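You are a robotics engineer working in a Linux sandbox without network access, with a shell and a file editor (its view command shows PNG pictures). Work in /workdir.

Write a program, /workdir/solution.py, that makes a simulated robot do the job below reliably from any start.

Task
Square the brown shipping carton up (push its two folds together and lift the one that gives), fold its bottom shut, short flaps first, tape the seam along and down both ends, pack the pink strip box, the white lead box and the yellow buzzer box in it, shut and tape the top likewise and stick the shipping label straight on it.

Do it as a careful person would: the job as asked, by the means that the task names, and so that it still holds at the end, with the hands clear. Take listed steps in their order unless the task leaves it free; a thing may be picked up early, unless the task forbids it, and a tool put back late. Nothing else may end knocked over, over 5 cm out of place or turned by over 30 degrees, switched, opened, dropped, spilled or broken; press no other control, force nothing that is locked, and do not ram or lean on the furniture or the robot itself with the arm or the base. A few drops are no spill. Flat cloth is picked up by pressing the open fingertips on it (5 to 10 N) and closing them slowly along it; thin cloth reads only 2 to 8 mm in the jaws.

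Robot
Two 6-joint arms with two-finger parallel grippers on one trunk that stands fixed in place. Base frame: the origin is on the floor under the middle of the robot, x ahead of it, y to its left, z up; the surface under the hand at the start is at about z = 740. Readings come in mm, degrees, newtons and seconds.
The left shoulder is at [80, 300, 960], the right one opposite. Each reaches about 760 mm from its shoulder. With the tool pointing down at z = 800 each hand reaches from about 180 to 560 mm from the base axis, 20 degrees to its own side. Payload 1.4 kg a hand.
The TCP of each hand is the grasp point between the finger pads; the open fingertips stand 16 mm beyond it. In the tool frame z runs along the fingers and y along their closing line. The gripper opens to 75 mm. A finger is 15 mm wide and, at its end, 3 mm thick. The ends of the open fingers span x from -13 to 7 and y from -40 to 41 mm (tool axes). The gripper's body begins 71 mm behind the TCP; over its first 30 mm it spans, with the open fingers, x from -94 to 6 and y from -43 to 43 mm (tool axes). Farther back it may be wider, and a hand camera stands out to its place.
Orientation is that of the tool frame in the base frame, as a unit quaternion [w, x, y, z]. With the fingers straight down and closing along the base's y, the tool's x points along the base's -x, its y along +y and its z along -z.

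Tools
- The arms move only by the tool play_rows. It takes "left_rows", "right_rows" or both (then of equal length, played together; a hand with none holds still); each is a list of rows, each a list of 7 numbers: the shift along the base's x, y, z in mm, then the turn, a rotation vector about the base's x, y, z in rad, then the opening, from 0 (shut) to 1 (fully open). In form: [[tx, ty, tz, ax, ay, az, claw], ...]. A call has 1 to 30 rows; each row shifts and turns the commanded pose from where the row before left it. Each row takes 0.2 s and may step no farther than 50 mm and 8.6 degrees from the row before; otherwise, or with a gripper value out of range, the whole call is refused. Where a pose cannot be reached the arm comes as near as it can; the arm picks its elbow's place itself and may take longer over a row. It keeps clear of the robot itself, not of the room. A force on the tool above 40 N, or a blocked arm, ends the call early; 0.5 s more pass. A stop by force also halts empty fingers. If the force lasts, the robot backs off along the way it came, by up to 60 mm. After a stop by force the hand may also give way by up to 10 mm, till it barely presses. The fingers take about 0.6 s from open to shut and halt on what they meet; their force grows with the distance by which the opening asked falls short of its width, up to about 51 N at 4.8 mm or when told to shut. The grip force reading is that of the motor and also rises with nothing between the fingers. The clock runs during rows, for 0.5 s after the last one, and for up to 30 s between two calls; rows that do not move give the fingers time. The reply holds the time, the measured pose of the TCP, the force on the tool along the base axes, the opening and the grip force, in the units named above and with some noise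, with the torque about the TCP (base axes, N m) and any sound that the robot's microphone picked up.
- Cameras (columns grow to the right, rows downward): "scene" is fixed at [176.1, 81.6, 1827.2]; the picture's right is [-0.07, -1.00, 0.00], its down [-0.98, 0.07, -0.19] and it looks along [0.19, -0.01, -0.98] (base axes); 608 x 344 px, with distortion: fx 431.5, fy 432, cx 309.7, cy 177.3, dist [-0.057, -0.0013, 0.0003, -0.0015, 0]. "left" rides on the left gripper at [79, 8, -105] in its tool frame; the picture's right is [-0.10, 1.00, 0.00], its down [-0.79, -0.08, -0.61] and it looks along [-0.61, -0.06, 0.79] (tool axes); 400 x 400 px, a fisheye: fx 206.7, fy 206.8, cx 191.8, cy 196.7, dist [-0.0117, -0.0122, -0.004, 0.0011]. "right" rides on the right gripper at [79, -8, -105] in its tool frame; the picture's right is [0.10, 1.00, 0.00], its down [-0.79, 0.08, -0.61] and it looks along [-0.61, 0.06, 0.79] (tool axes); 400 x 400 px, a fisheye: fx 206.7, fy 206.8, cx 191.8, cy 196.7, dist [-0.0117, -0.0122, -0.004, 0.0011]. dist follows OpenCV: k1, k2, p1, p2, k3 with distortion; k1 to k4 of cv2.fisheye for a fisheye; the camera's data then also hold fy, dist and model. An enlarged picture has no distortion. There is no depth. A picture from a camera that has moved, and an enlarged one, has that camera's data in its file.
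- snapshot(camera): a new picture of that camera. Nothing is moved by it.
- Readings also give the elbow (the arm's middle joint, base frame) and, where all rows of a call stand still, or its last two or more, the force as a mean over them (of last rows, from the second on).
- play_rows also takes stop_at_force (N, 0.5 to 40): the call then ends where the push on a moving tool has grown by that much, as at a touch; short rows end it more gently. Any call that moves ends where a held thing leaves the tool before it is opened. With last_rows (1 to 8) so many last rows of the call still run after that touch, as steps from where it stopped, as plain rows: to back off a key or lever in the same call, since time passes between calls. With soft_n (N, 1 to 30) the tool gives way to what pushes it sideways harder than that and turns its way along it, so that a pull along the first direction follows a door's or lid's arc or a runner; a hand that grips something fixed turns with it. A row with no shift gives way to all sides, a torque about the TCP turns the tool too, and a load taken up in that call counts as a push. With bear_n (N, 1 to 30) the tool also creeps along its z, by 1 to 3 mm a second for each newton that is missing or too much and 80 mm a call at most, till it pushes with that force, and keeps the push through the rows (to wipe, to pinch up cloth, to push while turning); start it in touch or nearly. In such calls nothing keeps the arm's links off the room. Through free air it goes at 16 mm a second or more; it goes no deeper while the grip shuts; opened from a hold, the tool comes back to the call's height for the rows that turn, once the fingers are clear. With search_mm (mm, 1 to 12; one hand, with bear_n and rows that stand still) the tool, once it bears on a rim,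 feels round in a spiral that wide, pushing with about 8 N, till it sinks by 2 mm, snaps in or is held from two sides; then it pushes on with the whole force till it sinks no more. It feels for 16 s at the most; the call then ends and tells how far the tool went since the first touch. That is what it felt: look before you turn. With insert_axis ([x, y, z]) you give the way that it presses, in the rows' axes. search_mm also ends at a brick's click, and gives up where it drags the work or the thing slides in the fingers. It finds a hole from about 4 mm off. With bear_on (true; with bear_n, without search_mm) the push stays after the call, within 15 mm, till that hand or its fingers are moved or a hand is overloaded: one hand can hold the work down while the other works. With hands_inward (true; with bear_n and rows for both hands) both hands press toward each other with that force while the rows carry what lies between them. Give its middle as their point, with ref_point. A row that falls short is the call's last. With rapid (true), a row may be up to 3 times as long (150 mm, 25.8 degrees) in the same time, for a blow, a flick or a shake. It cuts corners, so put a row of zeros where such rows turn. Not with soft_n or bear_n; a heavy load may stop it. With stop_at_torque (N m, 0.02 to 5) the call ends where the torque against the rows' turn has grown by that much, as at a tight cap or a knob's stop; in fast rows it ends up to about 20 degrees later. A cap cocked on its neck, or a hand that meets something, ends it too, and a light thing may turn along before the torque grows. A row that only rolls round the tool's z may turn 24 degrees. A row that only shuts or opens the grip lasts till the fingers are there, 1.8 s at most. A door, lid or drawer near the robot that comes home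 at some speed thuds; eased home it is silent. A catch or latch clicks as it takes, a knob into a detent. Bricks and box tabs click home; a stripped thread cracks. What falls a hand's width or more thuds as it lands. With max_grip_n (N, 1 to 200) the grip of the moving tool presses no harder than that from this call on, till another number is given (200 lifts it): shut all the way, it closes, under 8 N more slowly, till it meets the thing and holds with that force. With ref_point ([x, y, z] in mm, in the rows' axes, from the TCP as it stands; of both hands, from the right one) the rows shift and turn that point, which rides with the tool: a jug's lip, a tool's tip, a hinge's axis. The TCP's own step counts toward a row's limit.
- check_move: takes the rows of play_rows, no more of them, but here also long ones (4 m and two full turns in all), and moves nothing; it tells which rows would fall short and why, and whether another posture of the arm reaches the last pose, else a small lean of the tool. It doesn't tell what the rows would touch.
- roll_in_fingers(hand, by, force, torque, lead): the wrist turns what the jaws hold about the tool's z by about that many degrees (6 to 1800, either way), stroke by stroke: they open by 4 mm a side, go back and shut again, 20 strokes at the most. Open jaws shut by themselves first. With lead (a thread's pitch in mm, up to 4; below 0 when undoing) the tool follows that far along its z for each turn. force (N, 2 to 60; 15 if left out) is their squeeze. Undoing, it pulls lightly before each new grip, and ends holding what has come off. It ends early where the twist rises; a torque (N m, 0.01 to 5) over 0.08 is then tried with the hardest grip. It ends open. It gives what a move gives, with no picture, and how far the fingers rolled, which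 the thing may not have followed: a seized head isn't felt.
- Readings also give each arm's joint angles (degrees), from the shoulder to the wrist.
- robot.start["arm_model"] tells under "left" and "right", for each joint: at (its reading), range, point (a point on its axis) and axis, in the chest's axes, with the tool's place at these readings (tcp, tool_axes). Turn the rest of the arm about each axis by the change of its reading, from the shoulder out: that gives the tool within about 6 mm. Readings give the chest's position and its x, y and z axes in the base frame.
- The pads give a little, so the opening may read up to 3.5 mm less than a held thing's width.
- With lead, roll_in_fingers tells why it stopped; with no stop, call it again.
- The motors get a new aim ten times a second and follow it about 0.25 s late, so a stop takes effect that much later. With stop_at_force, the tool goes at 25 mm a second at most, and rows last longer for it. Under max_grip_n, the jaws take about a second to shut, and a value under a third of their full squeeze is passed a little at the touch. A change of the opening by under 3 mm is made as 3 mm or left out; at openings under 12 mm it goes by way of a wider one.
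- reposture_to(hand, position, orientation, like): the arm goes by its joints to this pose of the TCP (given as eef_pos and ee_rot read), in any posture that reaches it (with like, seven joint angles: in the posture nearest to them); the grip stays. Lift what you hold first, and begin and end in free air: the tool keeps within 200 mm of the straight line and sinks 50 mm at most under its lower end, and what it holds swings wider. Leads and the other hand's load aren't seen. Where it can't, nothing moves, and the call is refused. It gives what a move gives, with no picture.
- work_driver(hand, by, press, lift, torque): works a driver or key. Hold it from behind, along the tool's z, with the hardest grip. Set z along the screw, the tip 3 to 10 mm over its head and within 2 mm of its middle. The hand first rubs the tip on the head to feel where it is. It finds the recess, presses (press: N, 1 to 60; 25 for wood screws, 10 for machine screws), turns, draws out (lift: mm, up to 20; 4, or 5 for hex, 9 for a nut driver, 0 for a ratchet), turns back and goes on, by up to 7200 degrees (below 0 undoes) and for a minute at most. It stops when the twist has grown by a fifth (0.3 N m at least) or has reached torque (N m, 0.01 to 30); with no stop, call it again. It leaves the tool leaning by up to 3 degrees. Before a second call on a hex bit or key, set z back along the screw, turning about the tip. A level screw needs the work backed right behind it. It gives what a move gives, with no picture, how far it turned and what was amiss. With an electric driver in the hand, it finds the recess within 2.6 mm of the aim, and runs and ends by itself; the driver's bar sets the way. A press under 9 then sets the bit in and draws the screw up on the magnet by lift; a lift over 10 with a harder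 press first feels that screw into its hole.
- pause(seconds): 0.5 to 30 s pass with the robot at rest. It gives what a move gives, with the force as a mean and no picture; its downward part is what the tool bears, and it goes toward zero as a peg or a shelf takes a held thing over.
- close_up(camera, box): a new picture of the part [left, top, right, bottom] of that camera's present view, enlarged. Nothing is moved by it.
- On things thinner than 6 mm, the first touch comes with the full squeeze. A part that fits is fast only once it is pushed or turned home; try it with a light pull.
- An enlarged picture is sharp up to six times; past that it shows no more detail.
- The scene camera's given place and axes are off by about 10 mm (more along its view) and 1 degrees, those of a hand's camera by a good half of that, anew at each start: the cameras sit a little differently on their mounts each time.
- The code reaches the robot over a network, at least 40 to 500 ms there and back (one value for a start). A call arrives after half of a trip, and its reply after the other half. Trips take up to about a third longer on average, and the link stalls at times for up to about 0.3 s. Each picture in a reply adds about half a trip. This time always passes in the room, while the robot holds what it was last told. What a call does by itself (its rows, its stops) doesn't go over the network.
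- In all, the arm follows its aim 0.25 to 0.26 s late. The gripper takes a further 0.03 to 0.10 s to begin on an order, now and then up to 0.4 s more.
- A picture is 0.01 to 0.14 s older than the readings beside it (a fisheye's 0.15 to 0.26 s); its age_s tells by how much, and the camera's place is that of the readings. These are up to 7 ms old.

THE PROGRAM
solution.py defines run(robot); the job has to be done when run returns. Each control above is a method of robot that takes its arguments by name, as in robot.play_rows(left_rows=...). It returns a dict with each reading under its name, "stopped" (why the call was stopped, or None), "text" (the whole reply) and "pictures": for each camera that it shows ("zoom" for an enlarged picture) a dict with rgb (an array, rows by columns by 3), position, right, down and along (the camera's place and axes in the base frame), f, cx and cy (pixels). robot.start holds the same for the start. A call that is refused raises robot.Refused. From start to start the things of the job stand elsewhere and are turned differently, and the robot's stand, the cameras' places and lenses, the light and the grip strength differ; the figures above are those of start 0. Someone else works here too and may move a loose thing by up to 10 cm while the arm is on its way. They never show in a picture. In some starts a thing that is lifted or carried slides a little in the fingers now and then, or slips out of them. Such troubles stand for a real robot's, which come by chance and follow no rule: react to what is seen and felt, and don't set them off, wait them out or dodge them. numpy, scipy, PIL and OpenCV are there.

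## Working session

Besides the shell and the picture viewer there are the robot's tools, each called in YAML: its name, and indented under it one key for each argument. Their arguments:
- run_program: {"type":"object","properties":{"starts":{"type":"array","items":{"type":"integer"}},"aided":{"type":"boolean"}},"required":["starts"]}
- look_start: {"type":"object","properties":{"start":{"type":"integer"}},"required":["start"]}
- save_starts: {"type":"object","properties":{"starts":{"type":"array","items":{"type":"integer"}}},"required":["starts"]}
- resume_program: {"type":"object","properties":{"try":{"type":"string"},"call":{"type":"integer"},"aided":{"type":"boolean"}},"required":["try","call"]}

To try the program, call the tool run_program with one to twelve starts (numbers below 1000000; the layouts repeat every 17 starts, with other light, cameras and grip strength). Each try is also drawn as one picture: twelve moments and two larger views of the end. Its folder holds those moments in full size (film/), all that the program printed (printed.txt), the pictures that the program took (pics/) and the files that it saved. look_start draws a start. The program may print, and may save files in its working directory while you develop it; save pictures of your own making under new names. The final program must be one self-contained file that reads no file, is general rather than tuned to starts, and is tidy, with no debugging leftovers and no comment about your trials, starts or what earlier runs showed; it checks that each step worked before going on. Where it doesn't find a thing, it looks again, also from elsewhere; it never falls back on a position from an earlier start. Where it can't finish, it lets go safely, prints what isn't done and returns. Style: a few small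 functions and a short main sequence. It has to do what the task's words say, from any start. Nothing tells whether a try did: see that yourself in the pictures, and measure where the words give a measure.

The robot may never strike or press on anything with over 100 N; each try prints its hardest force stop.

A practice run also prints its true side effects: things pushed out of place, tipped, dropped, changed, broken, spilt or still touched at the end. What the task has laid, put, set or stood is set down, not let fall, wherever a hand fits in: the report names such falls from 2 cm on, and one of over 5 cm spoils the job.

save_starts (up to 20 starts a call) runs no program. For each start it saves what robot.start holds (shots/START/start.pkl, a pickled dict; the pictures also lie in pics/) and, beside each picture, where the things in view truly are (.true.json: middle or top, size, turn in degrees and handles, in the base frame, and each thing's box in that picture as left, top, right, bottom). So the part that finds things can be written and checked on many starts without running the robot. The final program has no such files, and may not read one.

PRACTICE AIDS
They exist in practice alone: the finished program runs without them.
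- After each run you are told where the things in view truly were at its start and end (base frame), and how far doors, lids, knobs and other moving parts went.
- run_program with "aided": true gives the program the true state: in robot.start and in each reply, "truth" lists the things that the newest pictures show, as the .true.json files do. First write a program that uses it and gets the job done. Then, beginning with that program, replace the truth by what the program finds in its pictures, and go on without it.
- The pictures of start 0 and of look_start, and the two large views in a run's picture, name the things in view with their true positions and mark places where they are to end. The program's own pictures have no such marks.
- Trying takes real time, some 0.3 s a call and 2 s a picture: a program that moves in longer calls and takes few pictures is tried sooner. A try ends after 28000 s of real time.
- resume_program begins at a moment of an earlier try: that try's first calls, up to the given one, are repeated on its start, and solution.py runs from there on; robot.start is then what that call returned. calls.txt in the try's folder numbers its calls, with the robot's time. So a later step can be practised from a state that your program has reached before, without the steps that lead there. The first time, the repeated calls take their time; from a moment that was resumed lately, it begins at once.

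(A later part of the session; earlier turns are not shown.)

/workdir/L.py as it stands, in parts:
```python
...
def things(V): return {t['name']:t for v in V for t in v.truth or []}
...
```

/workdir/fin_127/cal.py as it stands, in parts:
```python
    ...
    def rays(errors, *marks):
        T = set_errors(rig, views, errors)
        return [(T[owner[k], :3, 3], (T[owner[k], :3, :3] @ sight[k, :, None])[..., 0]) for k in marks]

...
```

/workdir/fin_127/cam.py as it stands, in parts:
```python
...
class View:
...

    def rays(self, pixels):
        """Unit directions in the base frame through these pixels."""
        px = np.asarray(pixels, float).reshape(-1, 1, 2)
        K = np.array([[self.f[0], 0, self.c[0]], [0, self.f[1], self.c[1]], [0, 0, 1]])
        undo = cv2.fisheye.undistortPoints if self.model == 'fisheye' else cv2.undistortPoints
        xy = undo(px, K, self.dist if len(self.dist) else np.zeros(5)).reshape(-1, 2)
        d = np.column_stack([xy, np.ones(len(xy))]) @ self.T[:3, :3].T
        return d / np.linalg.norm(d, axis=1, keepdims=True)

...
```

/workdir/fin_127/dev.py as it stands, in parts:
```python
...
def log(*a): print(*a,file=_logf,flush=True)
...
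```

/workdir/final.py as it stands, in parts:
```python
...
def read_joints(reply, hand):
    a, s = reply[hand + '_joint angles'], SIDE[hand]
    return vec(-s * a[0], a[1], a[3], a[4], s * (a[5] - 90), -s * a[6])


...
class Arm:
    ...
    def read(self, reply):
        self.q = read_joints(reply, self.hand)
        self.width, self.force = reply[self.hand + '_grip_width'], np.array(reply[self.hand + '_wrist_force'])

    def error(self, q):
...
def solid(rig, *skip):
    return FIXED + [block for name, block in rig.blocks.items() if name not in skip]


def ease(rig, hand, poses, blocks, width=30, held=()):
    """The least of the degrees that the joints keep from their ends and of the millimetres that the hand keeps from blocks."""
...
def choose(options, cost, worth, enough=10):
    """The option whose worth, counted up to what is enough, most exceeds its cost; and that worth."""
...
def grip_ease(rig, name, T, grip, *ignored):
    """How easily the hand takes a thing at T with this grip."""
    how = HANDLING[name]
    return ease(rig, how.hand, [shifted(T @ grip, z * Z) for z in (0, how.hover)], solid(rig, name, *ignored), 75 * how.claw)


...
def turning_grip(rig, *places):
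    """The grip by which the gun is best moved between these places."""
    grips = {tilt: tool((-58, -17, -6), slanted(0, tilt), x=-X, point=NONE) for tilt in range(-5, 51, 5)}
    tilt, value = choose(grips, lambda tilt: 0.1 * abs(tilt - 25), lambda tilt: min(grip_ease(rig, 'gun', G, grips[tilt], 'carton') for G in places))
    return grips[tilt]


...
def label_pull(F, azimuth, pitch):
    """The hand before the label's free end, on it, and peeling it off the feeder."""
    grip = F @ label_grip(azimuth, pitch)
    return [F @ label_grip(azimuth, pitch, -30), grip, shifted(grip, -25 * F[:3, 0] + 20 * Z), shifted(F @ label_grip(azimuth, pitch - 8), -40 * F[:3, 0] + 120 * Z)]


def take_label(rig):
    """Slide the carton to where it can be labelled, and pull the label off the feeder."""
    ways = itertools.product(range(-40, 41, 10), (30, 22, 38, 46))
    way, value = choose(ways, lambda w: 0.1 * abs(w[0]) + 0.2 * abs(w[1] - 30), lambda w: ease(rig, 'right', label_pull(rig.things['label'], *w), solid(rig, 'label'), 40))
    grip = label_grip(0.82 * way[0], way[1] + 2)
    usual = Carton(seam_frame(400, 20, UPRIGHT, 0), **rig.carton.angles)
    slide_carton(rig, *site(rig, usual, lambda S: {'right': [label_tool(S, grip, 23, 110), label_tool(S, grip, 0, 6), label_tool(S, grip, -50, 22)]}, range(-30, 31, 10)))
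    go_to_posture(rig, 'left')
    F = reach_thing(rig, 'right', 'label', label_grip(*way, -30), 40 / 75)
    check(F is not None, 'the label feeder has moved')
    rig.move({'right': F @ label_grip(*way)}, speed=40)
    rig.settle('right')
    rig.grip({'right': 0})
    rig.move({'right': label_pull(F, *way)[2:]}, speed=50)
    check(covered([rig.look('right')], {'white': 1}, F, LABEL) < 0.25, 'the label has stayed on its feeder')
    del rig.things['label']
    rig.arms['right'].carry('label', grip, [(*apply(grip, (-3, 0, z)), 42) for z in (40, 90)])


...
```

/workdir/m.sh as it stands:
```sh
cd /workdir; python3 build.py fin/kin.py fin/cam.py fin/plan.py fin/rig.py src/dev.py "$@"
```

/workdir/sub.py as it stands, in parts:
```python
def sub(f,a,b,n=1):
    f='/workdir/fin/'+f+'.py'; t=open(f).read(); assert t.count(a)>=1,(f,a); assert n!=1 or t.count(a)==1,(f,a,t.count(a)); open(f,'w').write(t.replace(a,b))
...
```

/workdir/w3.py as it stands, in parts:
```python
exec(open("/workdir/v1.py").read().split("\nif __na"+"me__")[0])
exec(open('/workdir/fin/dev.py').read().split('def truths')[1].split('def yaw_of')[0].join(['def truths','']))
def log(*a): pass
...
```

```bash
cd /workdir; cat fin/world.py fin/hands.py
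```

```text
from hands import *
from cal import *
from track import *

PARK = (12, -18, 105, 65, 0, 0)
LOOKS = [(15, 12, 163, -62, -64, -85), (-61, 25, 145, -74, 38, -85), (-25, 51, 45, 62, -22, -107), (-64, 22, 72, 76, 36, -89),
         (-36, 17, 99, 49, -1, -27), (-14, 16, 100, 39, 0, 0), (-61, 54, 58, 75, 41, -16), (-28, 39, 46, 72, 8, 88),
         (-58, 26, 69, 77, 10, 103), (-64, -2, 160, -52, 44, 72), (5, 15, 158, -73, -58, 92), (21, -15, 135, 29, -60, 107),
         (9, -1, 120, 46, 1, 17)]
UNKNOWN_ROOM = {'things': (pose((0, 0, TABLE)), (2000, 2000, 78)), 'wall': (pose((0, 990, 1000)), (2000, 500, 1000)),
                'leaflet': (pose((510, 0, TABLE), turn(Y, 30)) @ pose((200, 0, 150)), (200, 420, 170))}
BULK = {'flat': ((0, 0, 0), FLAT), 'gun': ((0, 0, 0), vec(307, 125, 58)), 'label': ((13, 0, -38), vec(142, 118, 78)),
        **{name: ((0, 0, 0), size) for name, size in BOXES.items()}}
NONE = np.zeros(3)
FAIR_FIT = 0.06


def go_to_posture(rig, hand, q=PARK):
    side = SIDE[hand]
    rig.travel(hand, chain(hand, vec(*q) * (side, 1, 1, 1, side, side))[0], 1, speed=220, spin=40)


def close_up(rig, point, radius):
    """The scene camera's enlarged picture of a place, in a list that is empty if it does not see the place."""
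    middle, size = rig.scene.project(point), vec(*rig.scene.rgb.shape[1::-1])
    half = size / size[1] * radius * scale_at(rig.scene, point)
    low, high = (middle - half).clip(0, size), (middle + half).clip(0, size)
    return [rig.look('scene', np.r_[low, high])] if (high - low > half).all() else []


def glance(rig, point, radius=190):
    """Pictures of a place from all the cameras that face it, except those of hands that are bent by pressing."""
    views = close_up(rig, point, radius)
    for hand, arm in rig.arms.items():
        sight = apply(inv(arm.at()), point) - (79, 0, -105)
        if unit(sight) @ (-0.61, 0, 0.79) > 0.5 and np.linalg.norm(sight) < 560 and np.linalg.norm(arm.push) < 10 and not arm.adrift:
            views.append(rig.look(hand))
    return views


def look_round(rig):
    views = []
    for hand in SIDE:
        for q in LOOKS:
            go_to_posture(rig, hand, q)
            views.append(rig.look(hand))
        go_to_posture(rig, hand)
    return views


def remember(rig, name, T):
    shift, size = BULK[name]
    rig.things[name], rig.blocks[name] = T, (T @ pose(shift), size / 2)
    return T


def free_hands(rig):
    return [hand for hand, arm in rig.arms.items() if not arm.held and not arm.push.any() and (arm.claw > 0 or arm.width < 1)]


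def bring_camera(rig, hand, point, facing=Z):
    """Bring a hand's camera to where it sees a place that faces this way; tells whether it could."""
    def viewpoint(way):
        sight = slanted(*way[:2])
        R = axes(sight, x=turn(sight, way[2]) @ -Z) @ turn(Y, 18)
        return pose(point - way[3] * sight - R @ (79, 0, -105), R)

    def worth(way):
        easy = ease(rig, hand, [viewpoint(way)], solid(rig), 75)
        return easy if easy < 0 else min(easy, room(balls(hand, joints_for(hand, viewpoint(way))[0], 75)) + 6)
    room, ways = rig.room(hand), itertools.product(range(-180, 180, 20), (15, 35, 50, 62), (0, -40, 40, -80, 80), (230, 280, 340))
    way, value = choose(ways, lambda w: 25 * (1 + slanted(*w[:2]) @ facing) + 0.02 * w[3], worth)
    log('camera', hand, way, '%.0f %.2f' % (value, -slanted(*way[:2]) @ facing))  #D
    if value > 0:
        rig.travel(hand, viewpoint(way), 1)
    return value > 0


def look_over_table(rig):
    """Pictures of the whole table, by the free hands in turn, from high up."""
    for hand in free_hands(rig):
        go_to_posture(rig, hand)
    views = [rig.look('scene')]
    for hand in free_hands(rig):
        for x, y in ((330, 400), (520, 380), (500, 150), (340, 100)):
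            if bring_camera(rig, hand, vec(x, SIDE[hand] * y, TABLE + 150)):
                views.append(rig.look(hand))
        go_to_posture(rig, hand)
    return views


def searches(rig, near, radius):
    """Pictures for finding a thing, ever more thoroughly, each with the pose round which to search."""
    if near is not None:
        yield glance(rig, near[:3, 3], radius), near
        for hand in sorted(free_hands(rig), key=lambda hand: gap(rig.arms[hand].aim, near)[0])[:1]:
            bring_camera(rig, hand, near[:3, 3])
            yield glance(rig, near[:3, 3], radius + 110), near
    views = look_over_table(rig)
    yield views, near
    yield views, None


def locate(rig, name):
    """Look at a thing again; if it is not where it was, look for it from elsewhere."""
    for views, near in searches(rig, rig.things.get(name), 200 if name in ('flat', 'gun') else 130):
        T = FINDERS[name](rig, views, near)
        noted(rig, name, views, T)  #D
        if T is not None:
            return remember(rig, name, T)
    raise Failed('cannot find the ' + name)


def survey(rig):
    """Look round with all cameras, calibrate the robot by what they see, and find the room and the things."""
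    rig.blocks = dict(UNKNOWN_ROOM)
    for hand in SIDE:
        go_to_posture(rig, hand)
    rig.scene = rig.look('scene')
    views = [rig.scene]
    for place in ((740, 100, 880), (740, -100, 880), (390, 30, 745), (560, -380, 800), (450, 300, 770)):
        views += close_up(rig, vec(*place), 150)
    views += look_round(rig)
    marks = calibrate(rig, [view for view in views if view.camera == 'scene' or np.abs(view.arms[view.camera].strain()).max() < 1.5])
    for arm in rig.arms.values():
        arm.aim = arm.at()
    rig.edge, rig.wall = find_table(views)
    rig.blocks = {'wall': (pose((0, rig.wall + 500, 1000)), (2000, 500, 1000)), 'leaflet': find_leaflet(marks)}
    for name, find in FINDERS.items():
        T = find(rig, views, None)
        if T is not None:
            remember(rig, name, T)
    align(rig, views, dict(rig.things))  #D
    for name in FINDERS.keys() - rig.things.keys():
        locate(rig, name)
    rig.last_seen = flat_carton(rig.things.pop('flat'))
    note_carton(rig, rig.last_seen)
    del rig.blocks['flat']


def note_carton(rig, carton):
    rig.carton, rig.blocks['carton'] = carton, carton.block()
    return carton.S


def see_carton(rig, *loose, **angles):
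    """Measure where the carton is, and those of its angles that may have changed."""
    guess = rig.carton.changed(**angles)
    note_carton(rig, guess)
    views = glance(rig, guess.block()[0][:3, 3])
    carton, fit = track(views, guess, loose)
    tracked(rig, views, guess, loose, carton, fit)  #D
    if fit <= FAIR_FIT and len(views) > 1:
        carton, fit = track(views[:1], guess, loose)
        tracked(rig, views[:1], guess, loose, carton, fit)  #D
        fit -= 0.2
    check(fit > FAIR_FIT, 'the carton is not as it should be')
    rig.last_seen = carton
    return note_carton(rig, carton)


def find_carton(rig):
    """Search for the carton, which may be as it was last seen, as it was meant to be, or flat."""
    for views, near in searches(rig, rig.carton.block()[0], 260):
        flat = find_flat(rig, views, None) if near is None and rig.last_seen.lies() else None
        guesses = [rig.carton, rig.last_seen] if flat is None else [flat_carton(flat)]
        loose = [('walls',) if guess.lies() else FLAPS + ('walls',) * (guess.angles['other'] == 0) for guess in guesses]
        carton, fit = max((track(views, *way) for way in zip(guesses, loose)), key=lambda found: found[1])
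        tracked(rig, views, guesses[0], loose[0], carton, fit)  #D
        if fit > 2 * FAIR_FIT:
            rig.last_seen = carton
            return note_carton(rig, carton)
    raise Failed('cannot find the carton')


def solid(rig, *skip):
    return FIXED + [block for name, block in rig.blocks.items() if name not in skip]


def ease(rig, hand, poses, blocks, width=30, held=()):
    """The least of the degrees that the joints keep from their ends and of the millimetres that the hand keeps from blocks."""
    least = np.inf
    for T in poses:
        least = min(least, rig.arms[hand].comfort(T))
        if least > -5:
            spheres = balls(hand, joints_for(hand, T)[0], width, held)
            least = min(least, clearance(spheres, blocks[1:]) + 6, clearance(spheres[4:], blocks[:1]) + 6)
    return least


def choose(options, cost, worth, enough=10):
    """The option whose worth, counted up to what is enough, most exceeds its cost; and that worth."""
    best = (-np.inf, None, None)
    for option in sorted(options, key=cost):
        if enough - cost(option) <= best[0]:
            break
        value = min(enough, worth(option))
        best = max(best, (value - cost(option), option, value), key=lambda b: b[0])
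    return best[1:]


def site(rig, usual, poses, swivels=(0,), further=lambda S, blocks: np.inf):
    """The place near the usual one at which a carton stands free and the hands best take their poses; and a test for places that will do."""
    blocks = solid(rig, 'carton', *BOXES)

    def worth(S):
        rim = np.vstack([a + (np.roll(a, 1, 0) - a) * s for a in Carton(S, **usual.angles).corners() for s in (0, 0.5)])
        room = min(clearance(np.c_[rim, np.zeros(len(rim))], blocks[1:]) - 4, rim[:, 0].mean() - rig.edge - 70, further(S, blocks))
        room = room if usual.lies() else min(room, rim[:, 0].min() - rig.edge + 38)
        return room if room < -15 else min(room, *(ease(rig, hand, own, blocks) for hand, own in poses(S).items()))
    changes = itertools.product(range(-80, 61, 10), range(-80, 61, 20), swivels)
    change, value = choose(changes, lambda c: 0.05 * np.linalg.norm(vec(*c) * (1, 1, 2)), lambda c: worth(slid(usual.S, c)))
    log('site', change, 'worth %.0f' % value)  #D
    goal = slid(usual.S, change)
    return goal, lambda S: (gap(S, goal) < vec(9, 3)).all() or (gap(S, goal) < vec(32, 9)).all() and worth(S) > value - 6


def reach(rig, poses, claw, *loose):
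    """Bring the hands to their poses near the carton; they follow if it turns out to have moved."""
    for _ in range(4):
        S = rig.carton.S
        for hand, T in poses(S).items():
            rig.travel(hand, T, claw[hand] if isinstance(claw, dict) else claw)
        rig.settle(*poses(S))
        if (gap(S, see_carton(rig, *loose)) < vec(14, 7)).all():
            return rig.carton.S
    raise Failed('the carton does not stay in place')


def reach_thing(rig, hand, name, hover, claw):
    """Bring a hand to its pose near a thing and look again; gives the thing's pose, or None if it has moved."""
    T = rig.things[name]
    rig.travel(hand, T @ hover, claw)
    rig.settle(hand)
    seen = locate(rig, name)
    if name in BOXES and seen[:3, 0] @ T[:3, 0] < 0:
        seen = remember(rig, name, slid(seen, (0, 0, 180)))
    if (gap(T, seen) < vec(14, 10)).all():
        if gap(rig.arms[hand].aim, T @ hover)[0] > 5:
            rig.travel(hand, T @ hover, claw)
        return seen


def lift(rig, *hands, by=45 * Z):
    """Take hands off their work; one that is far out leans as it rises, so that it stays within reach."""
    def raised(arm, lean):
        T = shifted(arm.aim, by)
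        return about(T[:3, 3], np.cross(T[:3, 3] - arm_base(arm.hand), Z), lean * by[2]) @ T
    leans = {hand: choose((0, 0.07, 0.14, 0.2), lambda lean: 15 * lean, lambda lean: rig.arms[hand].comfort(raised(rig.arms[hand], lean)), 5)[0] for hand in hands}
    rig.relax(*hands)
    rig.move({hand: raised(rig.arms[hand], leans[hand]) for hand in hands}, push=dict.fromkeys(hands, NONE))


def arrived(rig, hand):
    """Whether a hand that went down got to its aim, rather than onto something."""
    arm = rig.arms[hand]
    off = arm.at()[:3, 3] - arm.aim[:3, 3]
    log('    arrived', off)  #D
    return off[2] < 7 and np.hypot(*off[:2]) < 9
from rig import *

ROLLER = vec(141.5, -50.5, 0)
SHORT_FOLD = [(150, 40, 52, 26, 15), (105, 40, 52, 26, 15), (85, 40, 50, 26, 15), (70, 38, 44, 28, 15), (60, 22, 24, 32, 8), (56, 8, -3, 38, 3), (60, 0, -27, 42, 0)]


def tool(p, z, x=None, y=None, point=TIP):
    """Tool pose with the fingertips at p and the fingers along z."""
    R = axes(z, x=x, y=y)
    return pose(np.asarray(p, float) - R @ point, R)


def slanted(azimuth, tilt):
    """The direction that leans from straight down toward an azimuth."""
    return turn(Z, azimuth) @ turn(Y, -tilt) @ -Z


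def aimed(p, azimuth, tilt, roll=0):
    fingers = slanted(azimuth, tilt)
    return tool(p, fingers, x=turn(fingers, roll) @ -Z)


def azimuth_of(v):
    return np.degrees(np.arctan2(v[1], v[0]))


def natural(hand, p, tilt):
    """The hand leaning away from its shoulder, and turned so that it keeps off the other hand."""
    azimuth = azimuth_of(p - arm_base(hand))
    return aimed(p, azimuth, tilt, 0.6 * azimuth)


def seam_frame(x, y, z, swivel=0):
    """Frame of a carton's opening: x along the seam to the right, y away from the robot."""
    return pose((x, y, z), turn(Z, swivel - 90))


def end_tool(S, hand, p, slope, lean=0):
    """A hand that reaches in from its own end of the opening S, jaws across the seam; p's x counts toward that end."""
    end = -SIDE[hand]
    R = turn(X, lean) @ axes(slanted(0, -end * slope), x=vec(end, 0, -1))
    return S @ pose(vec(*p) * (end, 1, 1) - R @ TIP, R)


def short_tool(S, hand, stage, aside=0):
    """A hand on its way to folding the short flap at its end, so much nearer to the far flap."""
    x, y, z, slope, lean = SHORT_FOLD[stage]
    return end_tool(S, hand, (x, y + aside * y / 40, z), slope, lean)


def fold_tools(F, angle, lean, out=(0, 0), up=0):
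    """Both hands on the two folds of the lying carton, whose walls stand at this angle; F lies under its lower wall."""
    astride = np.interp(angle, (45, 86), (0, 1))
    fold = vec(111 + out[1] - 7 * astride, -25, 7 + up + 5 * astride) + turn(Y, -angle) @ (150, 0, 0)
    right = tool(fold, slanted(0, -30 - angle / 8), x=-Y, point=TIP + (0, 9, 0))
    return {'left': F @ tool((-115 - out[0], -25, 2 + up), slanted(0, 35), x=-Y), 'right': F @ about(fold, right[:3, 1], -np.interp(angle, (10, 45), (lean, 10))) @ right}


def lip_tool(S, off, deep=22):
    """The left hand's jaws round the upper flap of a lying carton, coming from above and from the left."""
    along, across = turn(X, -28) @ -Z, turn(X, -28) @ Y
    return S @ pose((0, 77, 77) + along * deep + across * off, axes(along * np.cos(0.66) + X * np.sin(0.66), x=-X))


def hang_tool(S):
    """The left hand that holds the standing carton by its far flap."""
    return S @ pose((0, 77, 55), axes(slanted(0, 38), x=-X))


def wall_tool(S, angle, off=10, z=-20):
    """The left hand's far finger outside the left wall, which stands at this angle."""
    p = vec(-110, 75, z) + turn(Z, angle) @ (-100, off, 0)
    return end_tool(S, 'left', (-p[0], p[1] - 38, z), 48)


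def flap_tool(S, angle=0, height=54, out=88):
    """The left hand's fingers astride the far flap, which is folded by this angle."""
    return about(apply(S, (0, 77, 0)), S[:3, 0], angle) @ end_tool(S, 'left', (out, 77, height), 69)


def bridge_tool(S, p):
    """The right hand lying over both short flaps."""
    return S @ tool(p, slanted(194, 47), x=turn(Z, 14) @ (-1, 0, 1))


def near_tool(S, angle, height):
    """The open right hand's near fingertip on the near flap, which is folded by this angle."""
    return end_tool(S, 'right', vec(-25, -39, 0) + turn(X, -angle) @ (0, -5, height), 34)


def corner_tool(S, hand, out=0, shy=0):
    """Open jaws round an upright edge of the carton: the far left one, or the near right one, where shy keeps the hand off the robot's trunk."""
    end, swivel = -SIDE[hand], azimuth_of(S[:3, 1])
    outward = unit((end, -end, 0))
    azimuth, twist, tilt = (45 - 0.75 * swivel, 12 - 0.5 * swivel, 48) if hand == 'left' else (20 - 0.6 * swivel + 25 * shy, -8, 48 - 13 * shy)
    return S @ tool(vec(end * 114, -end * 79, -26) + outward * (out - 21), slanted(azimuth_of(-outward) + azimuth, tilt), y=-turn(Z, twist + 90) @ outward)


def clamp_tool(K, hand, out=0):
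    """Open fingertips on an end wall of the carton whose middle is K."""
    end = -SIDE[hand]
    R = turn(X, -33) @ axes((-end * np.cos(0.244), np.sin(0.244), 0), x=Y)
    return K @ pose(vec(end * (114 + out), -25, 8) - R @ TIP, R)


def gun_at(S, along, height, lean):
    """Pose of the tape gun whose roller is at this place over the seam and which runs to the left."""
    R = turn(Y, lean) @ np.column_stack([-Z, X, -Y])
    return S @ pose((along, 0, height) - R @ ROLLER, R)


def side_tool(S, p):
    """The left hand reaching onto the carton from its far side."""
    return aimed(apply(S, p), azimuth_of(S[:3, 1]) - 143, 60, -60)


def box_grip(size, off, tilt, deep=17):
    return tool((-off, 0, size[2] / 2 - deep), slanted(0, tilt), x=X)


def label_grip(azimuth, pitch, deep=14):
    return tool((deep - 57, 0, 0), slanted(azimuth, 90 - pitch), y=Z)


GRIP_TO_TAPE = tool((-42, -17, -5), slanted(0, 15), x=X, point=np.zeros(3))
```

```bash
cd /workdir; cp -r fin fin_140; python3 - <<'E'
from sub import *
t=open('fin/cam.py').read()
i=t.index('\n    def rays(self, pixels)')
open('fin/cam.py','w').write(t[:i])
open('fin/dev.py','a').write('')
sub('handle',"""    tilt, value = choose(grips, lambda tilt: 0.1 * abs(tilt - 25), lambda tilt: min(grip_ease(rig, 'gun', G, grips[tilt], 'carton') for G in places))
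    log('turning grip', tilt, '%.0f' % value)  #D
    return grips[tilt]""","""    tilt = choose(grips, lambda tilt: 0.1 * abs(tilt - 25), lambda tilt: min(grip_ease(rig, 'gun', G, grips[tilt], 'carton') for G in places))[0]
    log('turning grip', tilt)  #D
    return grips[tilt]""")
sub('job',"""    way, value = choose(ways, lambda w: 0.1 * abs(w[0]) + 0.2 * abs(w[1] - 30), lambda w: ease(rig, 'right', label_pull(rig.things['label'], *w), solid(rig, 'label'), 40))
    log('label grip', way, value)  #D""","""    way = choose(ways, lambda w: 0.1 * abs(w[0]) + 0.2 * abs(w[1] - 30), lambda w: ease(rig, 'right', label_pull(rig.things['label'], *w), solid(rig, 'label'), 40))[0]
    log('label grip', way)  #D""")
sub('rig',"""        self.q = read_joints(reply, self.hand)
        self.width, self.force = reply[self.hand + '_grip_width'], np.array(reply[self.hand + '_wrist_force'])
""","""        self.q, self.width = read_joints(reply, self.hand), reply[self.hand + '_grip_width']
        self.force = np.array(reply[self.hand + '_wrist_force'])  #D
""")
E
tail -5 fin/cam.py; python3 -c "import black" 2>&1; python3 -c "import yapf" 2>&1;  python3 -c "import autopep8" 2>&1; python3 --version; cat fin/cal.py fin/mask.py
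```

```text
                a = x * x + y * y
                g = 1 + a * (k[0] + a * (k[1] + a * k[4]))
                xy = np.stack([x * g + 2 * k[2] * x * y + k[3] * (a + 2 * x * x),
                               y * g + 2 * k[3] * x * y + k[2] * (a + 2 * y * y)], -1)
        return xy * self.f + self.c
Traceback (most recent call last):
  File "<string>", line 1, in <module>
    import black
ModuleNotFoundError: No module named 'black'
Traceback (most recent call last):
  File "<string>", line 1, in <module>
    import yapf
ModuleNotFoundError: No module named 'yapf'
Traceback (most recent call last):
  File "<string>", line 1, in <module>
    import autopep8
ModuleNotFoundError: No module named 'autopep8'
Python 3.13.15
from mask import *

PLANES = [(pose((480, 0, 755), turn(Z, -90)), (660, 330)), (pose((740, 0, 873), turn(Z, -90) @ turn(X, 60)), (520, 280))]
LIKELY_ERROR = np.r_[np.tile([3] * 6 + [4] * 3 + [0.6] * 3, 2), [10] * 3, [1] * 3]


def features(view, F, half, step=1.5):
    """Places and descriptors of printed marks, taken from the picture as laid on a plane."""
    grid = lattice(F, half, step)
    towards = view.T[:3, 3] - grid
    detail = towards @ F[:3, 2] / (towards ** 2).sum(2) * view.f[0]
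    usable = cv2.erode(resample(view, open_part(view), grid) * (detail > 0.15).astype(np.uint8), np.ones((11, 11), np.uint8), borderValue=0)
    grey = resample(view, cv2.cvtColor(view.rgb, cv2.COLOR_RGB2GRAY), grid)
    sift = cv2.SIFT_create(contrastThreshold=0.02, edgeThreshold=6)
    found = {(round(k.pt[0]), round(k.pt[1]), round(k.size)): k for k in sift.detect(grey, usable) if k.size < 12}
    marks = [cv2.KeyPoint(*k.pt, k.size, 0, k.response, k.octave) for k in found.values()]
    if len(marks) < 3:
        return np.zeros((0, 3)), np.zeros((0, 128), np.float32)
    marks, looks = sift.compute(grey, marks)
    places = (np.array([k.pt for k in marks]) - 0.25) * step - half
    return apply(F, np.c_[places, np.zeros(len(places))]), looks


def match_marks(views):
    """For every mark its view and its direction from that camera, and the pairs of marks that look alike."""
    owner, sight, pairs = [], [], []
    for F, half in PLANES:
        seen = []
        for k, view in enumerate(views):
            places, looks = features(view, F, half)
            for first, others, their in seen if len(places) else ():
                unlike = (looks ** 2).sum(1)[:, None] + (their ** 2).sum(1) - 2 * looks @ their.T
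                unlike += 1e6 * (cdist(places, others) > 200)
                best, two = unlike.argmin(1), np.partition(unlike, 1, axis=1)
                good = (two[:, 0] < 0.45 * two[:, 1]) & (two[:, 0] < 200 ** 2) & (unlike.argmin(0)[best] == np.arange(len(best)))
                pairs.append(np.c_[len(owner) + np.flatnonzero(good), first + best[good]])
            if len(places):
                seen.append((len(owner), places, looks))
                owner += [k] * len(places)
                sight.append(units(apply(inv(view.T), places)))
    return np.array(owner), np.vstack(sight), np.vstack(pairs)


def set_errors(rig, views, errors):
    """Give the arms and cameras these errors; returns the poses of the views."""
    for hand, own in zip(SIDE, (errors[:12], errors[12:24])):
        for arm in [rig.arms[hand]] + [view.arms[hand] for view in views]:
            arm.offset, arm.mount = own[:6], nudge(own[6:])
    place = pose(rig.robot.start['pictures']['scene']['position'])
    rig.scene_shift = place @ nudge(errors[24:]) @ inv(place)
    for view in views:
        rig.correct(view)
    return np.array([view.T for view in views])


def refine(misses, x, likely, scale, rounds=2):
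    """Robust least squares; likely holds the usual sizes of the unknowns."""
    for _ in range(rounds):
        now = misses(x)
        slope = np.column_stack([(misses(x + 1e-3 * e) - now) / 1e-3 for e in np.eye(len(x))])
        weighted = slope.T * (0.2 / (scale ** 2 + now ** 2))
        x = x - np.linalg.solve(weighted @ slope + np.diag(likely ** -2.0), weighted @ now + x / likely ** 2)
    return x


def meet(origins, rays, group, weight):
    """The points where groups of rays meet, and each ray's miss in pixels and its length."""
    across = (np.eye(3) - rays[:, :, None] * rays[:, None]) * weight[:, None, None]
    add = coo_matrix((np.ones(len(group)), (group, np.arange(len(group))))).tocsr()
    points = np.linalg.solve((add @ across.reshape(-1, 9)).reshape(-1, 3, 3) + 1e-12 * np.eye(3), (add @ (across @ origins[..., None])[..., 0])[..., None])[..., 0]
    reach = points[group] - origins
    return points, 207 * (units(reach) - rays), np.linalg.norm(reach, axis=1)


def calibrate(rig, views):
    """Find the errors of the joints and cameras from marks seen in several views; returns the marks' places."""
    owner, sight, pairs = match_marks(views)
    scene = np.array([view.camera == 'scene' for view in views])[owner]
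    pairs = pairs[~scene[pairs].all(1)]

    def rays(errors, *marks):
        T = set_errors(rig, views, errors)
        return [(T[owner[k], :3, 3], (T[owner[k], :3, :3] @ sight[k, :, None])[..., 0]) for k in marks]

    def pair_misses(errors, pairs):
        (p, a), (q, b) = rays(errors, *pairs.T)
        m, n = np.cross(units(q - p), a), np.cross(units(q - p), b)
        return 207 * (m * b).sum(1) / np.sqrt((m * m).sum(1) + (n * n).sum(1) + 1e-4)
    errors = np.zeros(len(LIKELY_ERROR))
    for scale in (8, 3, 1):
        errors = refine(lambda e: pair_misses(e, pairs[::1 + len(pairs) // 6000]), errors, LIKELY_ERROR, scale)
    for limit in (2.0, 1.2):
        links = pairs[np.abs(pair_misses(errors, pairs)) < limit]
        group = connected_components(coo_matrix((np.ones(len(links)), links.T), shape=(len(owner),) * 2), directed=False)[1]
        marks, weight, keep = np.arange(len(owner)), np.full(len(owner), 1e-5), np.ones(len(owner), bool)
        for most in (30, 8, 4, 2 * limit, 2 * limit):
            keep &= np.bincount(group, keep)[group] >= 3
            marks, weight, group = marks[keep], weight[keep], np.unique(group[keep], return_inverse=True)[1]
            for _ in range(2):
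                points, miss, length = meet(*rays(errors, marks)[0], group, weight)
                miss = np.linalg.norm(miss, axis=1)
                weight = np.minimum(length, 500) ** -2 / (1 + (3 * miss / most) ** 2)
            keep = (miss < most) & (length < np.where(scene[marks], 2500, 900))
        errors = refine(lambda e: meet(*rays(e, marks)[0], group, weight)[1].ravel(), errors, LIKELY_ERROR, 0.6)
    points, miss, _ = meet(*rays(errors, marks)[0], group, weight)
    log('cal', len(owner), len(pairs), len(marks), 'scene', scene[marks].sum(), 'rms %.2f' % np.sqrt((miss ** 2).sum(1).mean()), np.bincount(owner[marks]))  #D
    log('cal', np.array2string(errors, precision=2, max_line_width=2000))  #D
    return points[np.bincount(group) >= 4]
from rig import *

FINGER_HULL = np.array([(7, 0, 16), (-13, 0, 16), (7, 4, 16), (-13, 4, 16), (7, 34, -58), (7, 0, -62), (-80, 0, -62), (-80, 34, -58)])
CUBE = np.array([(x, y, z) for x in (-1, 1) for y in (-1, 1) for z in (-1, 1)], float)


def arm_hulls(arm):
    """Corner points of convex pieces that cover an arm and what it holds."""
    T = arm.at()
    points = chain(arm.hand, joints_for(arm.hand, T)[0])[1]
    hand = [(FINGER_HULL + (0, arm.width / 2, 0)) * (1, s, 1) for s in (1, -1)]
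    hand += [CUBE * (51, 66, 25) + (-43, 0, -85), CUBE * (36, 36, 48) + (-44, 0, -155)]
    hand += [sphere[:3] + 0.95 * sphere[3] * CUBE for sphere in arm.held]
    stalk = [CUBE * (50, 9, 9) + (30, 0, -120), CUBE * 16 + (79, 8 * SIDE[arm.hand], -105)]
    links = [np.vstack([a + 30 * CUBE, b + 30 * CUBE]) for a, b in zip(points[1:4], points[2:5])]
    return [apply(T, p) for p in hand], [apply(T, p) for p in stalk] + links


def painted(view, bodies):
    """The mask of convex bodies, each given by its corners."""
    mask = np.zeros(view.rgb.shape[:2], np.uint8)
    for corners in bodies:
        px = view.project(np.vstack([a + (corners - a) * s for a in corners for s in (0, 0.25, 0.5)]))
        px = px[np.isfinite(px).all(1)].clip(-3000, 3000)
        if len(px) > 2:
            cv2.fillConvexPoly(mask, cv2.convexHull(px.round().astype(np.int32)), 1)
    return mask


def open_part(view):
    """The part of a picture that the robot's own arms leave free."""
    hulls = {hand: arm_hulls(arm) for hand, arm in view.arms.items()}
    mask = painted(view, [corners for hand, (near, far) in hulls.items() for corners in near + far * (hand != view.camera)])
    if view.model == 'fisheye':
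        rows, columns = np.indices(mask.shape)
        mask[(np.hypot(columns - view.c[0], rows - view.c[1]) > view.f[0]) | (rows > 330)] = 1
    return 1 - cv2.dilate(mask, np.ones((5, 5), np.uint8))


def resample(view, image, points, outside=0):
    """The values of a picture-sized array at a grid of points in space."""
    px = np.nan_to_num(view.project(points), nan=-9).clip(-9, 9999).astype(np.float32)
    return cv2.remap(image, px[..., 0], px[..., 1], cv2.INTER_LINEAR, borderValue=outside)


def lattice(F, half, step):
    """A grid of points in the x-y plane of the frame F; columns follow x and rows y."""
    xs, ys = (np.arange(-h, h + step / 2, step) for h in half)
    return F[:3, 3] + xs[None, :, None] * F[:3, 0] + ys[:, None, None] * F[:3, 1]
```

```bash
cd /workdir; cat fin/see.py fin/things.py fin/carton.py
```

```text
from mask import *

HUES = {'green': (-52, -33), 'card': (19, -35), 'grey': (-2, -8), 'pink': (36, -2), 'yellow': (14, -105), 'red': (90, -17), 'tape': (42, -75)}
CUBE_RIM = np.array([p for p in itertools.product((-1, -0.33, 0.33, 1), repeat=3) if (np.abs(p) == 1).sum() > 1])


def colours(view):
    """For each known colour, how likely (0 to 255) each pixel shows it; the table's green sets the white balance."""
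    if not hasattr(view, 'colours'):
        logs = 100 * np.log(cv2.GaussianBlur(view.rgb.astype(np.float32), (0, 0), 0.6) + 2)
        hue = logs[..., ::2] - logs[..., 1:2]
        green = hue[np.linalg.norm(hue - HUES['green'], axis=2) < 25]
        if len(green) > 2000:
            hue -= (np.median(green, 0) - HUES['green']).clip(-12, 12)
        like = np.array([np.exp(-((hue - np.float32(h)) ** 2).sum(2).clip(0, 9000) / 250) for h in HUES.values()])
        view.free = open_part(view).astype(np.float32)
        maps = dict(zip(HUES, like / like.sum(0)))
        maps['lemon'] = (-hue[..., 1] - 1.3 * np.abs(hue[..., 0]) - 18) / 25
        maps['rose'] = (hue[..., 0] + 0.8 * (hue[..., 1] + 8).clip(None, 0) - 6) / 20
        maps['white'] = maps['grey'] * ((logs[..., 1] - (np.median(logs[..., 1][view.free > 0]) + 15)) / 20).clip(0, 1)
        view.colours = {name: (255 * likely.clip(0, 1) + 0.5).astype(np.uint8) for name, likely in maps.items()}
    return view.colours


def evidence(view, weights):
    """A picture that speaks for (above 0) or against a thing, from weights of colours."""
    return sum(np.float32(w / 255) * colours(view)[name] for name, w in weights.items()) * view.free


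def scale_at(view, points):
    """Pixels to a millimetre at these places."""
    return view.f[0] / np.linalg.norm(points - view.T[:3, 3], axis=-1)


def trust(view, points):
    return 0.25 if view.camera == 'scene' else np.minimum(1.0, scale_at(view, points) / 0.8) ** 3


def overhead(views, weights, grid):
    """The mean evidence of the views on a level grid; 0 where none of them sees it."""
    total, share = 0, 0.01
    for view in views:
        weight = trust(view, grid) * units(view.T[:3, 3] - grid)[..., 2].clip(0) ** 2
        total = total + weight * resample(view, evidence(view, weights), grid)
        share = share + weight * resample(view, view.free, grid)
    return (total / share).astype(np.float32)


def best_place(grid, layers, yaws):
    """The pose on a grid where patterns (functions of the thing's x and y) fit their pictures best, and the score."""
    step, best = np.linalg.norm(grid[0, 1] - grid[0, 0]), (-np.inf, None)
    for yaw in yaws:
        score = 0
        for picture, pattern, reach in layers:
            spots = lattice(np.eye(4), [step * np.ceil(reach / step)] * 2, step) @ turn(Z, yaw)
            score = score + cv2.filter2D(picture, -1, pattern(spots[..., 0], spots[..., 1]).astype(np.float32), borderType=cv2.BORDER_CONSTANT)
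        peak = np.unravel_index(score.argmax(), score.shape)
        best = max(best, (score[peak], pose(grid[peak], turn(Z, yaw))), key=lambda b: b[0])
    return best[1], best[0]


def oblong(size, rim=0.0, at=(0, 0)):
    """Pattern that takes the mean within an oblong, less the mean of a rim round it."""
    def pattern(x, y):
        out = np.maximum(np.abs(x - at[0]) - size[0] / 2, np.abs(y - at[1]) - size[1] / 2)
        inside, around = out < 0, (out >= 0) & (out < rim)
        return inside / inside.sum() - around / max(1, around.sum())
    return pattern


def block(size, at=(0, 0, 0)):
    """Points along the edges of a block."""
    return CUBE_RIM * size / 2 + at


def tiles(size, counts):
    """A block cut into smaller ones, whose edges stay nearly straight in a fisheye."""
    return np.array([(CUBE / 2 + np.r_[k] + 0.5) * size / counts - size / 2 for k in np.ndindex(*counts)])


def silhouette(view, parts):
    """The window of the picture that holds these convex parts, and their mask in it."""
    px = view.project(parts)
    seen = np.isfinite(px).all(-1)
    if seen.sum() < 3:
        return np.s_[:0, :0], np.zeros((0, 0), np.uint8)
    size = view.rgb.shape[1::-1]
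    low, high = px[seen].min(0).clip(0, size).astype(int), (px[seen].max(0) + 2).clip(0, size).astype(int)
    mask = np.zeros((high - low)[::-1], np.uint8)
    for part, ok in zip(px, seen) if mask.size else ():
        if ok.sum() > 2:
            cv2.fillConvexPoly(mask, cv2.convexHull(((part[ok] - low).clip(-2000, 2000) * 16).astype(np.int32)), 1, shift=4)
    return np.s_[low[1]:high[1], low[0]:high[0]], mask


def outline_score(views, weights, near, others):
    """A function that tells how much evidence (in square mm) the silhouette of convex parts covers, besides that of other things."""
    proofs = [(view, evidence(view, weights) * (1 - painted(view, others)) * np.float32(trust(view, near) / scale_at(view, near) ** 2)) for view in views]

    def score(parts):
        shapes = [silhouette(view, parts) for view, _ in proofs]
        return sum(float((proof[window] * mask).sum()) for (_, proof), (window, mask) in zip(proofs, shapes))
    return score


def climb(score, steps, rounds=2):
    """The changes, from zero, at which a score is greatest."""
    x = np.zeros(len(steps))
    for k in range(rounds):
        simplex = np.vstack([x, x + np.eye(len(x)) * (-0.4) ** k])
        x = minimize(lambda x: -score(x * steps), x, method='Nelder-Mead', options={'initial_simplex': simplex, 'xatol': 0.03, 'fatol': np.inf, 'maxfev': 60 * len(x)}).x
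    return x * steps


def slid(T, x):
    """A pose shifted by x[0], x[1] and turned by x[2] on the table."""
    return pose(T[:3, 3] + (x[0], x[1], 0), turn(Z, x[2]) @ T[:3, :3])


def best_views(views, point, count=6):
    def worth(view):
        colours(view)
        return trust(view, point) * resample(view, view.free, lattice(pose(point), (50, 50), 25)).mean() ** 2 * unit(view.T[:3, 3] - point)[2]
    return [view for view in sorted(views, key=worth, reverse=True)[:count] if worth(view) > 0]


def fit_outline(views, T, parts, weights, steps=(10, 10, 6), others=()):
    """Slide and turn a thing of convex parts a little, till its silhouette fits the pictures; a fourth step also frees its height."""
    def moved(x):
        return shifted(slid(T, x), x[3:].sum() * Z)
    score = outline_score(best_views(views, T[:3, 3]), weights, T[:3, 3], others)
    return moved(climb(lambda x: score(apply(moved(x), parts)) - 3 * x[3:] @ x[3:] - 50 * max(0, np.hypot(*x[:2]) - 20) ** 2, vec(*steps)))
from see import *

BOXES = {'yellow': vec(80, 54, 34), 'pink': vec(115, 52, 36), 'white': vec(105, 55, 38)}
LABEL, LABEL_HEIGHT = vec(114, 76, 0), 75
FLAT = vec(374, 255, 10)
SOLID = {'grey': 1, 'pink': 1, 'lemon': 1, 'green': -1, 'card': -0.4}
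BOX_LABEL = {'grey': 1.5, 'lemon': -2, 'pink': -2, 'tape': -2, 'red': -2}
BOX_HUES = {'pink': {'rose': 5, 'lemon': -4, 'red': -5}, 'yellow': {'lemon': 4, 'rose': -4}, 'white': {'white': 1.2, 'rose': -5, 'lemon': -4, 'card': -1}}
CARD = {'card': 1, 'tape': 0.6, 'green': -1, 'grey': -0.5, 'pink': -0.2, 'yellow': -0.5, 'red': -0.5}
ROLL = {'red': 1, 'tape': 1, 'pink': 0.5, 'green': -1, 'grey': -0.6, 'card': -0.3}
RED = {'red': 1, 'pink': 0.3, 'tape': -1, 'green': -1, 'grey': -0.6, 'card': -1, 'yellow': -1}
PAPER = {'white': 2, 'grey': -1, 'green': -1, 'card': -1}
GUN_PARTS = np.array([[(37 + 36.5 * np.cos(a), 10.5 + 36.5 * np.sin(a), 24) for a in np.arange(32) * np.pi / 16], block(vec(126, 17.5, 26), (-86, -17, 0))])


def area(height, near, edge, reach=170, step=4.0):
    """A level grid round a pose, or over the whole table, which begins at x = edge."""
    if near is None:
        return lattice(pose((edge + 340, -70, TABLE + height)), (380, 720), step)
    return lattice(pose((*near[:2, 3], TABLE + height)), (reach, reach), step)


def find_table(views):
    """The x of the table's near edge and the y of its left edge."""
    grid = lattice(pose((450, 0, TABLE)), (450, 950), 5)
    green = cv2.morphologyEx((overhead(views, {'green': 1}, grid) > 0.5).astype(np.uint8), cv2.MORPH_OPEN, np.ones((7, 7)))
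    spots = grid[green > 0]
    return np.percentile(spots[np.abs(spots[:, 1]) < 300, 0], 0.5), np.percentile(spots[spots[:, 0] < 550, 1], 99.5)


def find_leaflet(marks):
    """The block behind the leaflet's printed face."""
    spots = marks[(marks[:, 2] > TABLE + 90) & (marks[:, 2] < TABLE + 290) & (marks[:, 0] > 480)]
    for most in (60, 25, 10, 5):
        plane = np.linalg.lstsq(np.c_[spots[:, 1:] - (0, TABLE), np.ones(len(spots))], spots[:, 0], rcond=None)[0]
        spots = spots[np.abs(np.c_[spots[:, 1:] - (0, TABLE), np.ones(len(spots))] @ plane - spots[:, 0]) < most]
    y = np.percentile(spots[:, 1], (1, 99)).mean()
    foot = pose((plane[2] + plane[0] * y, y, TABLE), turn(Z, -np.degrees(np.arctan(plane[0]))) @ turn(Y, np.degrees(np.arctan(plane[1]))))
    return foot @ pose((100, 0, 130)), vec(100, 235, 180)


def find_box(rig, views, near, name):
    """A box that lies on the table, or on another box."""
    size, others = BOXES[name], {other: B for other, B in rig.things.items() if other in BOXES.keys() - {name}}

    def within(grid, names):
        return np.any([(np.abs(apply(inv(T), grid)) - half < 12).all(-1) for other, (T, half) in rig.blocks.items() if other in names], 0)

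    def search(grid, barred):
        layers = [(overhead(views, SOLID, grid), oblong(size, 16), 85), (overhead(views, BOX_HUES[name], grid), oblong(size + 8), 75),
                  (overhead(views, BOX_LABEL, grid), oblong(size - 24), 60), (np.float32(-3 * barred), oblong((9, 9)), 4)]
        return best_place(grid, layers, range(0, 180, 12))
    grid = area(size[2], near, rig.edge)
    found = [search(grid, within(grid, rig.blocks.keys() - {name, 'carton'}))]
    for other in others.keys() & rig.blocks.keys():
        grid = area(BOXES[other][2] + size[2], others[other], rig.edge, 130)
        found.append(search(grid, 0.15 + ~within(grid - size[2] * Z, [other])))
    T, score = max(found, key=lambda place: place[1])
    log('   ', name, 'score', *['%.2f' % f[1] for f in found])  #D
    if score > 2.9:
        pale = {'grey': 0.3, 'white': 0.7} if name == 'white' else {'grey': 0}
        return fit_outline(views, shifted(T, -size[2] / 2 * Z), [block(size)], {**SOLID, **pale},
                           others=[apply(B, CUBE * BOXES[other] / 2) for other, B in others.items() if B[2, 3] > T[2, 3] - 35])


def find_flat(rig, views, near):
    """The flat carton's middle, with x from its short panel to its printed one."""
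    grid = area(FLAT[2], near, rig.edge - 60, 330)
    T, score = best_place(grid, [(overhead(views, CARD, grid), oblong(FLAT, 20), 250)], range(0, 180, 6))
    log('    flat score %.2f' % score)  #D
    if score > 0.8:
        T = fit_outline(views, shifted(T, -FLAT[2] / 2 * Z), tiles(FLAT, (7, 5, 1)), CARD)
        if near is not None:
            return slid(T, (0, 0, 180 * (T[:3, 0] @ near[:3, 0] < 0)))
        ink = 0
        for view in best_views(views, T[:3, 3], 10):
            strip = lattice(shifted(T, 7 * Z), (150, 28), 1.5)
            dark = cv2.morphologyEx(resample(view, view.rgb[..., 1], strip), cv2.MORPH_BLACKHAT, np.ones((9, 9)))
            seen = cv2.erode(resample(view, np.float32(evidence(view, {'card': 1}) > 0.3), strip), np.ones((5, 5)))
            ink += seen[:, -60:].mean() * seen[:, :60].mean() * ((dark * seen)[:, -60:].mean() - (dark * seen)[:, :60].mean())
        log('    ink %.1f' % ink)  #D
        return slid(T, (0, 0, 180 * (ink < 0)))


def find_gun(rig, views, near):
    grid = area(45, near, rig.edge - 60, 260)
    layers = [(overhead(views, ROLL, grid), oblong((96, 96), 18, (36, 8)), 130), (overhead(views, {'red': 1}, grid), oblong((120, 28), 0, (-90, -17)), 160)]
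    T, score = best_place(grid, layers, range(0, 360, 8))
    log('    gun score %.2f' % score)  #D
    if score > 1.0:
        return fit_outline(views, shifted(T, -16 * Z), GUN_PARTS, RED)


def held_gun(view, G):
    """The pose of the gun in the hand, by its red disc; a disc that has sunk far shows that the gun has sagged about the fingers."""
    middle, score = GUN_PARTS[0].mean(0), outline_score([view], {**RED, 'pink': 1}, G[:3, 3], [])
    x = climb(lambda x: score(apply(G @ pose(x), GUN_PARTS[:1])), vec(3, 3, 5))
    return G @ pose(x * (1, 0, 1)) @ about(middle, Y, 1 + 0.55 * max(0, -x[2] - 4.5))


def covered(views, weights, T, size):
    """How much of a level oblong shows these colours."""
    return overhead(views, weights, lattice(T, size[:2] / 2 - 6, 4)).mean()


def tape_contrast(view, F, half):
    """Along a face of the carton, how much more orange or shiny its middle is than its sides; nan where it is not seen."""
    colours(view)
    grid = lattice(F, (half, 48), 4)
    seen = resample(view, view.free, grid) * (units(view.T[:3, 3] - grid) @ F[:3, 2] > 0.3)
    logs = 100 * np.log(resample(view, cv2.GaussianBlur(view.rgb.astype(np.float32), (0, 0), 1), grid) + 2)
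    more = np.median(logs[9:16], 0) - np.median(np.r_[logs[:4], logs[-4:]], 0)
    return np.where(seen.min(0) > 0.9, np.maximum(np.abs(more[:, 0] - more[:, 2]), more.mean(1) - 3), np.nan)


def bare_lengths(views, S):
    """The millimetres without tape down the left end, along the seam and down the right end of the opening S."""
    faces = [(S @ pose((-114, 0, -20), turn(Y, -90)), 14), (S @ pose(3 * Z), 102), (S @ pose((114, 0, -20), turn(Y, 90)), 14)]
    lengths = []
    for F, half in faces:
        contrast = np.array([tape_contrast(view, F, half) for view in views])
        near = np.isfinite(contrast[[view.camera != 'scene' for view in views]]).any(0)
        lengths.append(4 * (near & ~(contrast > 11).any(0)).sum())
    return lengths


def label_on(views, S):
    """The label's pose in the frame S of the carton's top, or None."""
    grid = lattice(pose(S[:3, 3] + 3 * Z), (190, 190), 3)
    top = (np.abs(apply(inv(S), grid)[..., :2]) < (125, 90)).all(-1)
    T, score = best_place(grid, [(overhead(views, {'white': 1}, grid) * top, oblong(LABEL, 12), 85)], range(0, 180, 3))
    log('    label on top %.2f' % score)  #D
    return inv(S) @ T if score > 0.3 else None


def label_skew(view, S):
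    """Degrees by which the far corner of a label that lies on the top S is turned from the seam; 0 if no corner shows."""
    paper = resample(view, colours(view)['grey'] / np.float32(255), lattice(S @ pose((-40, -52, 3)), (32, 23), 0.7))
    across, along = np.gradient(cv2.GaussianBlur(paper, (0, 0), 2))
    strength = along ** 2 + across ** 2
    edges = (strength * np.exp(4j * np.arctan2(across, along))).sum()
    log('    skew %.1f clear %.2f strong %.1f' % (np.degrees(np.angle(edges)) / 4, abs(edges) / strength.sum(), abs(edges)))  #D
    return np.degrees(np.angle(edges)) / 4 * (abs(edges) > 0.65 * strength.sum() + 1)


def find_label(rig, views, near):
    """The label's middle, with x from its free end into the feeder."""
    grid = area(LABEL_HEIGHT, near, rig.edge)
    feeder = overhead(views, {'grey': 2, 'white': -2}, grid)
    T, score = best_place(grid, [(overhead(views, PAPER, grid), oblong(LABEL, 14), 85), (feeder, oblong((118, 118), 0, (25, 0)), 110)], range(0, 360, 8))
    log('    label score %.2f' % score)  #D
    if score > 1.5:
        return fit_outline(views, T, [block(LABEL)], PAPER, (10, 10, 6, 4))


FINDERS = {'flat': find_flat, 'gun': find_gun, 'label': find_label, **{name: partial(find_box, name=name) for name in BOXES}}
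from things import *

FLAPS = ('near', 'far', 'left', 'right')
FLAT_OPENING = pose((-2, -50.5, 0), turn(X, 90))


class Carton:
    """The carton as seen from the opening S that is being worked on: the angle of its walls, of each flap, and of the flaps at the other end."""

    def __init__(self, S, **angles):
        self.S, self.angles = S, {'walls': 90.0, 'other': 0.0, **dict.fromkeys(FLAPS, 0.0), **angles}

    def lies(self):
        return abs(self.S[2, 2]) < 0.5

    def slant(self):
        """From the middle of the opening to the middle of the far wall."""
        return turn(Z, self.angles['walls']) @ (75, 0, 0) + 2 * Y

    def changed(self, x=0, y=0, yaw=0, **angles):
        """The carton slid on the table and with other angles; the near wall stays in place as the walls turn."""
        new = Carton(self.S, **{**self.angles, **angles})
        new.S = slid(self.S, (x, y, yaw)) @ pose(new.slant() - self.slant())
        return new

    def panels(self):
        """Walls and flaps, each as its middle and two half edges."""
        across = turn(Z, self.angles['walls']) @ X
        outward = np.cross(across, Z)
        sides = [(-self.slant(), 110 * X, -Y, 0), (self.slant(), 110 * X, Y, 0), (-110 * X - 2 * outward, 73 * across, -outward, 4), (110 * X + 2 * outward, 73 * across, outward, 4)]
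        panels = []
        for name, (middle, half, out, sunk) in zip(FLAPS, sides):
            panels.append((middle - 50.5 * Z, half * 1.02, (50.5 - sunk) * Z))
            for angle, end in ((self.angles[name], 1), (self.angles['other'], -1)):
                flap = 38.5 * (np.cos(np.radians(angle)) * end * Z - np.sin(np.radians(angle)) * out)
                panels.append((middle + (end * (50.5 - sunk) - 50.5) * Z + flap, half, flap))
        panels = np.array(panels) @ self.S[:3, :3].T
        panels[:, 0] += self.S[:3, 3]
        return panels

    def corners(self):
        panels = self.panels()
        return panels[:, :1] + vec((1, 1), (1, -1), (-1, -1), (-1, 1)) @ panels[:, 1:]

    def block(self):
        points = apply(inv(self.S), self.corners().reshape(-1, 3))
        return self.S @ pose((points.max(0) + points.min(0)) / 2), np.ptp(points, axis=0) / 2 + 2

    def turned_over(self):
        """The same carton, shut at this end, as seen from its other opening."""
        return Carton(self.S @ pose((0, 0, -101), turn(X, 180)), walls=180 - self.angles['walls'], other=90.0)


def flat_carton(middle):
    """The flat carton whose outline has this middle."""
    return Carton(pose((*middle[:2, 3], TABLE + 6.6), middle[:3, :3]) @ FLAT_OPENING, walls=2)


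def flat_middle(carton):
    """The middle of a lying carton's outline once it is pressed flat."""
    return carton.changed(walls=2).S @ inv(FLAT_OPENING)


def under(carton):
    """The frame on the table under the middle of a lying carton's lower wall."""
    return carton.S @ pose(-carton.slant() - (0, 2, 50.5), turn(X, -90))


def far_wall_frame(carton):
    """The opening as it will be when the walls are square and the far wall has stayed in place."""
    return carton.S @ pose(carton.slant() - 77 * Y)


def by_far_wall(S, **angles):
    """The carton whose far wall stands as that of a square carton at S does."""
    return Carton(S @ pose(77 * Y - Carton(S, **angles).slant()), **angles)
```

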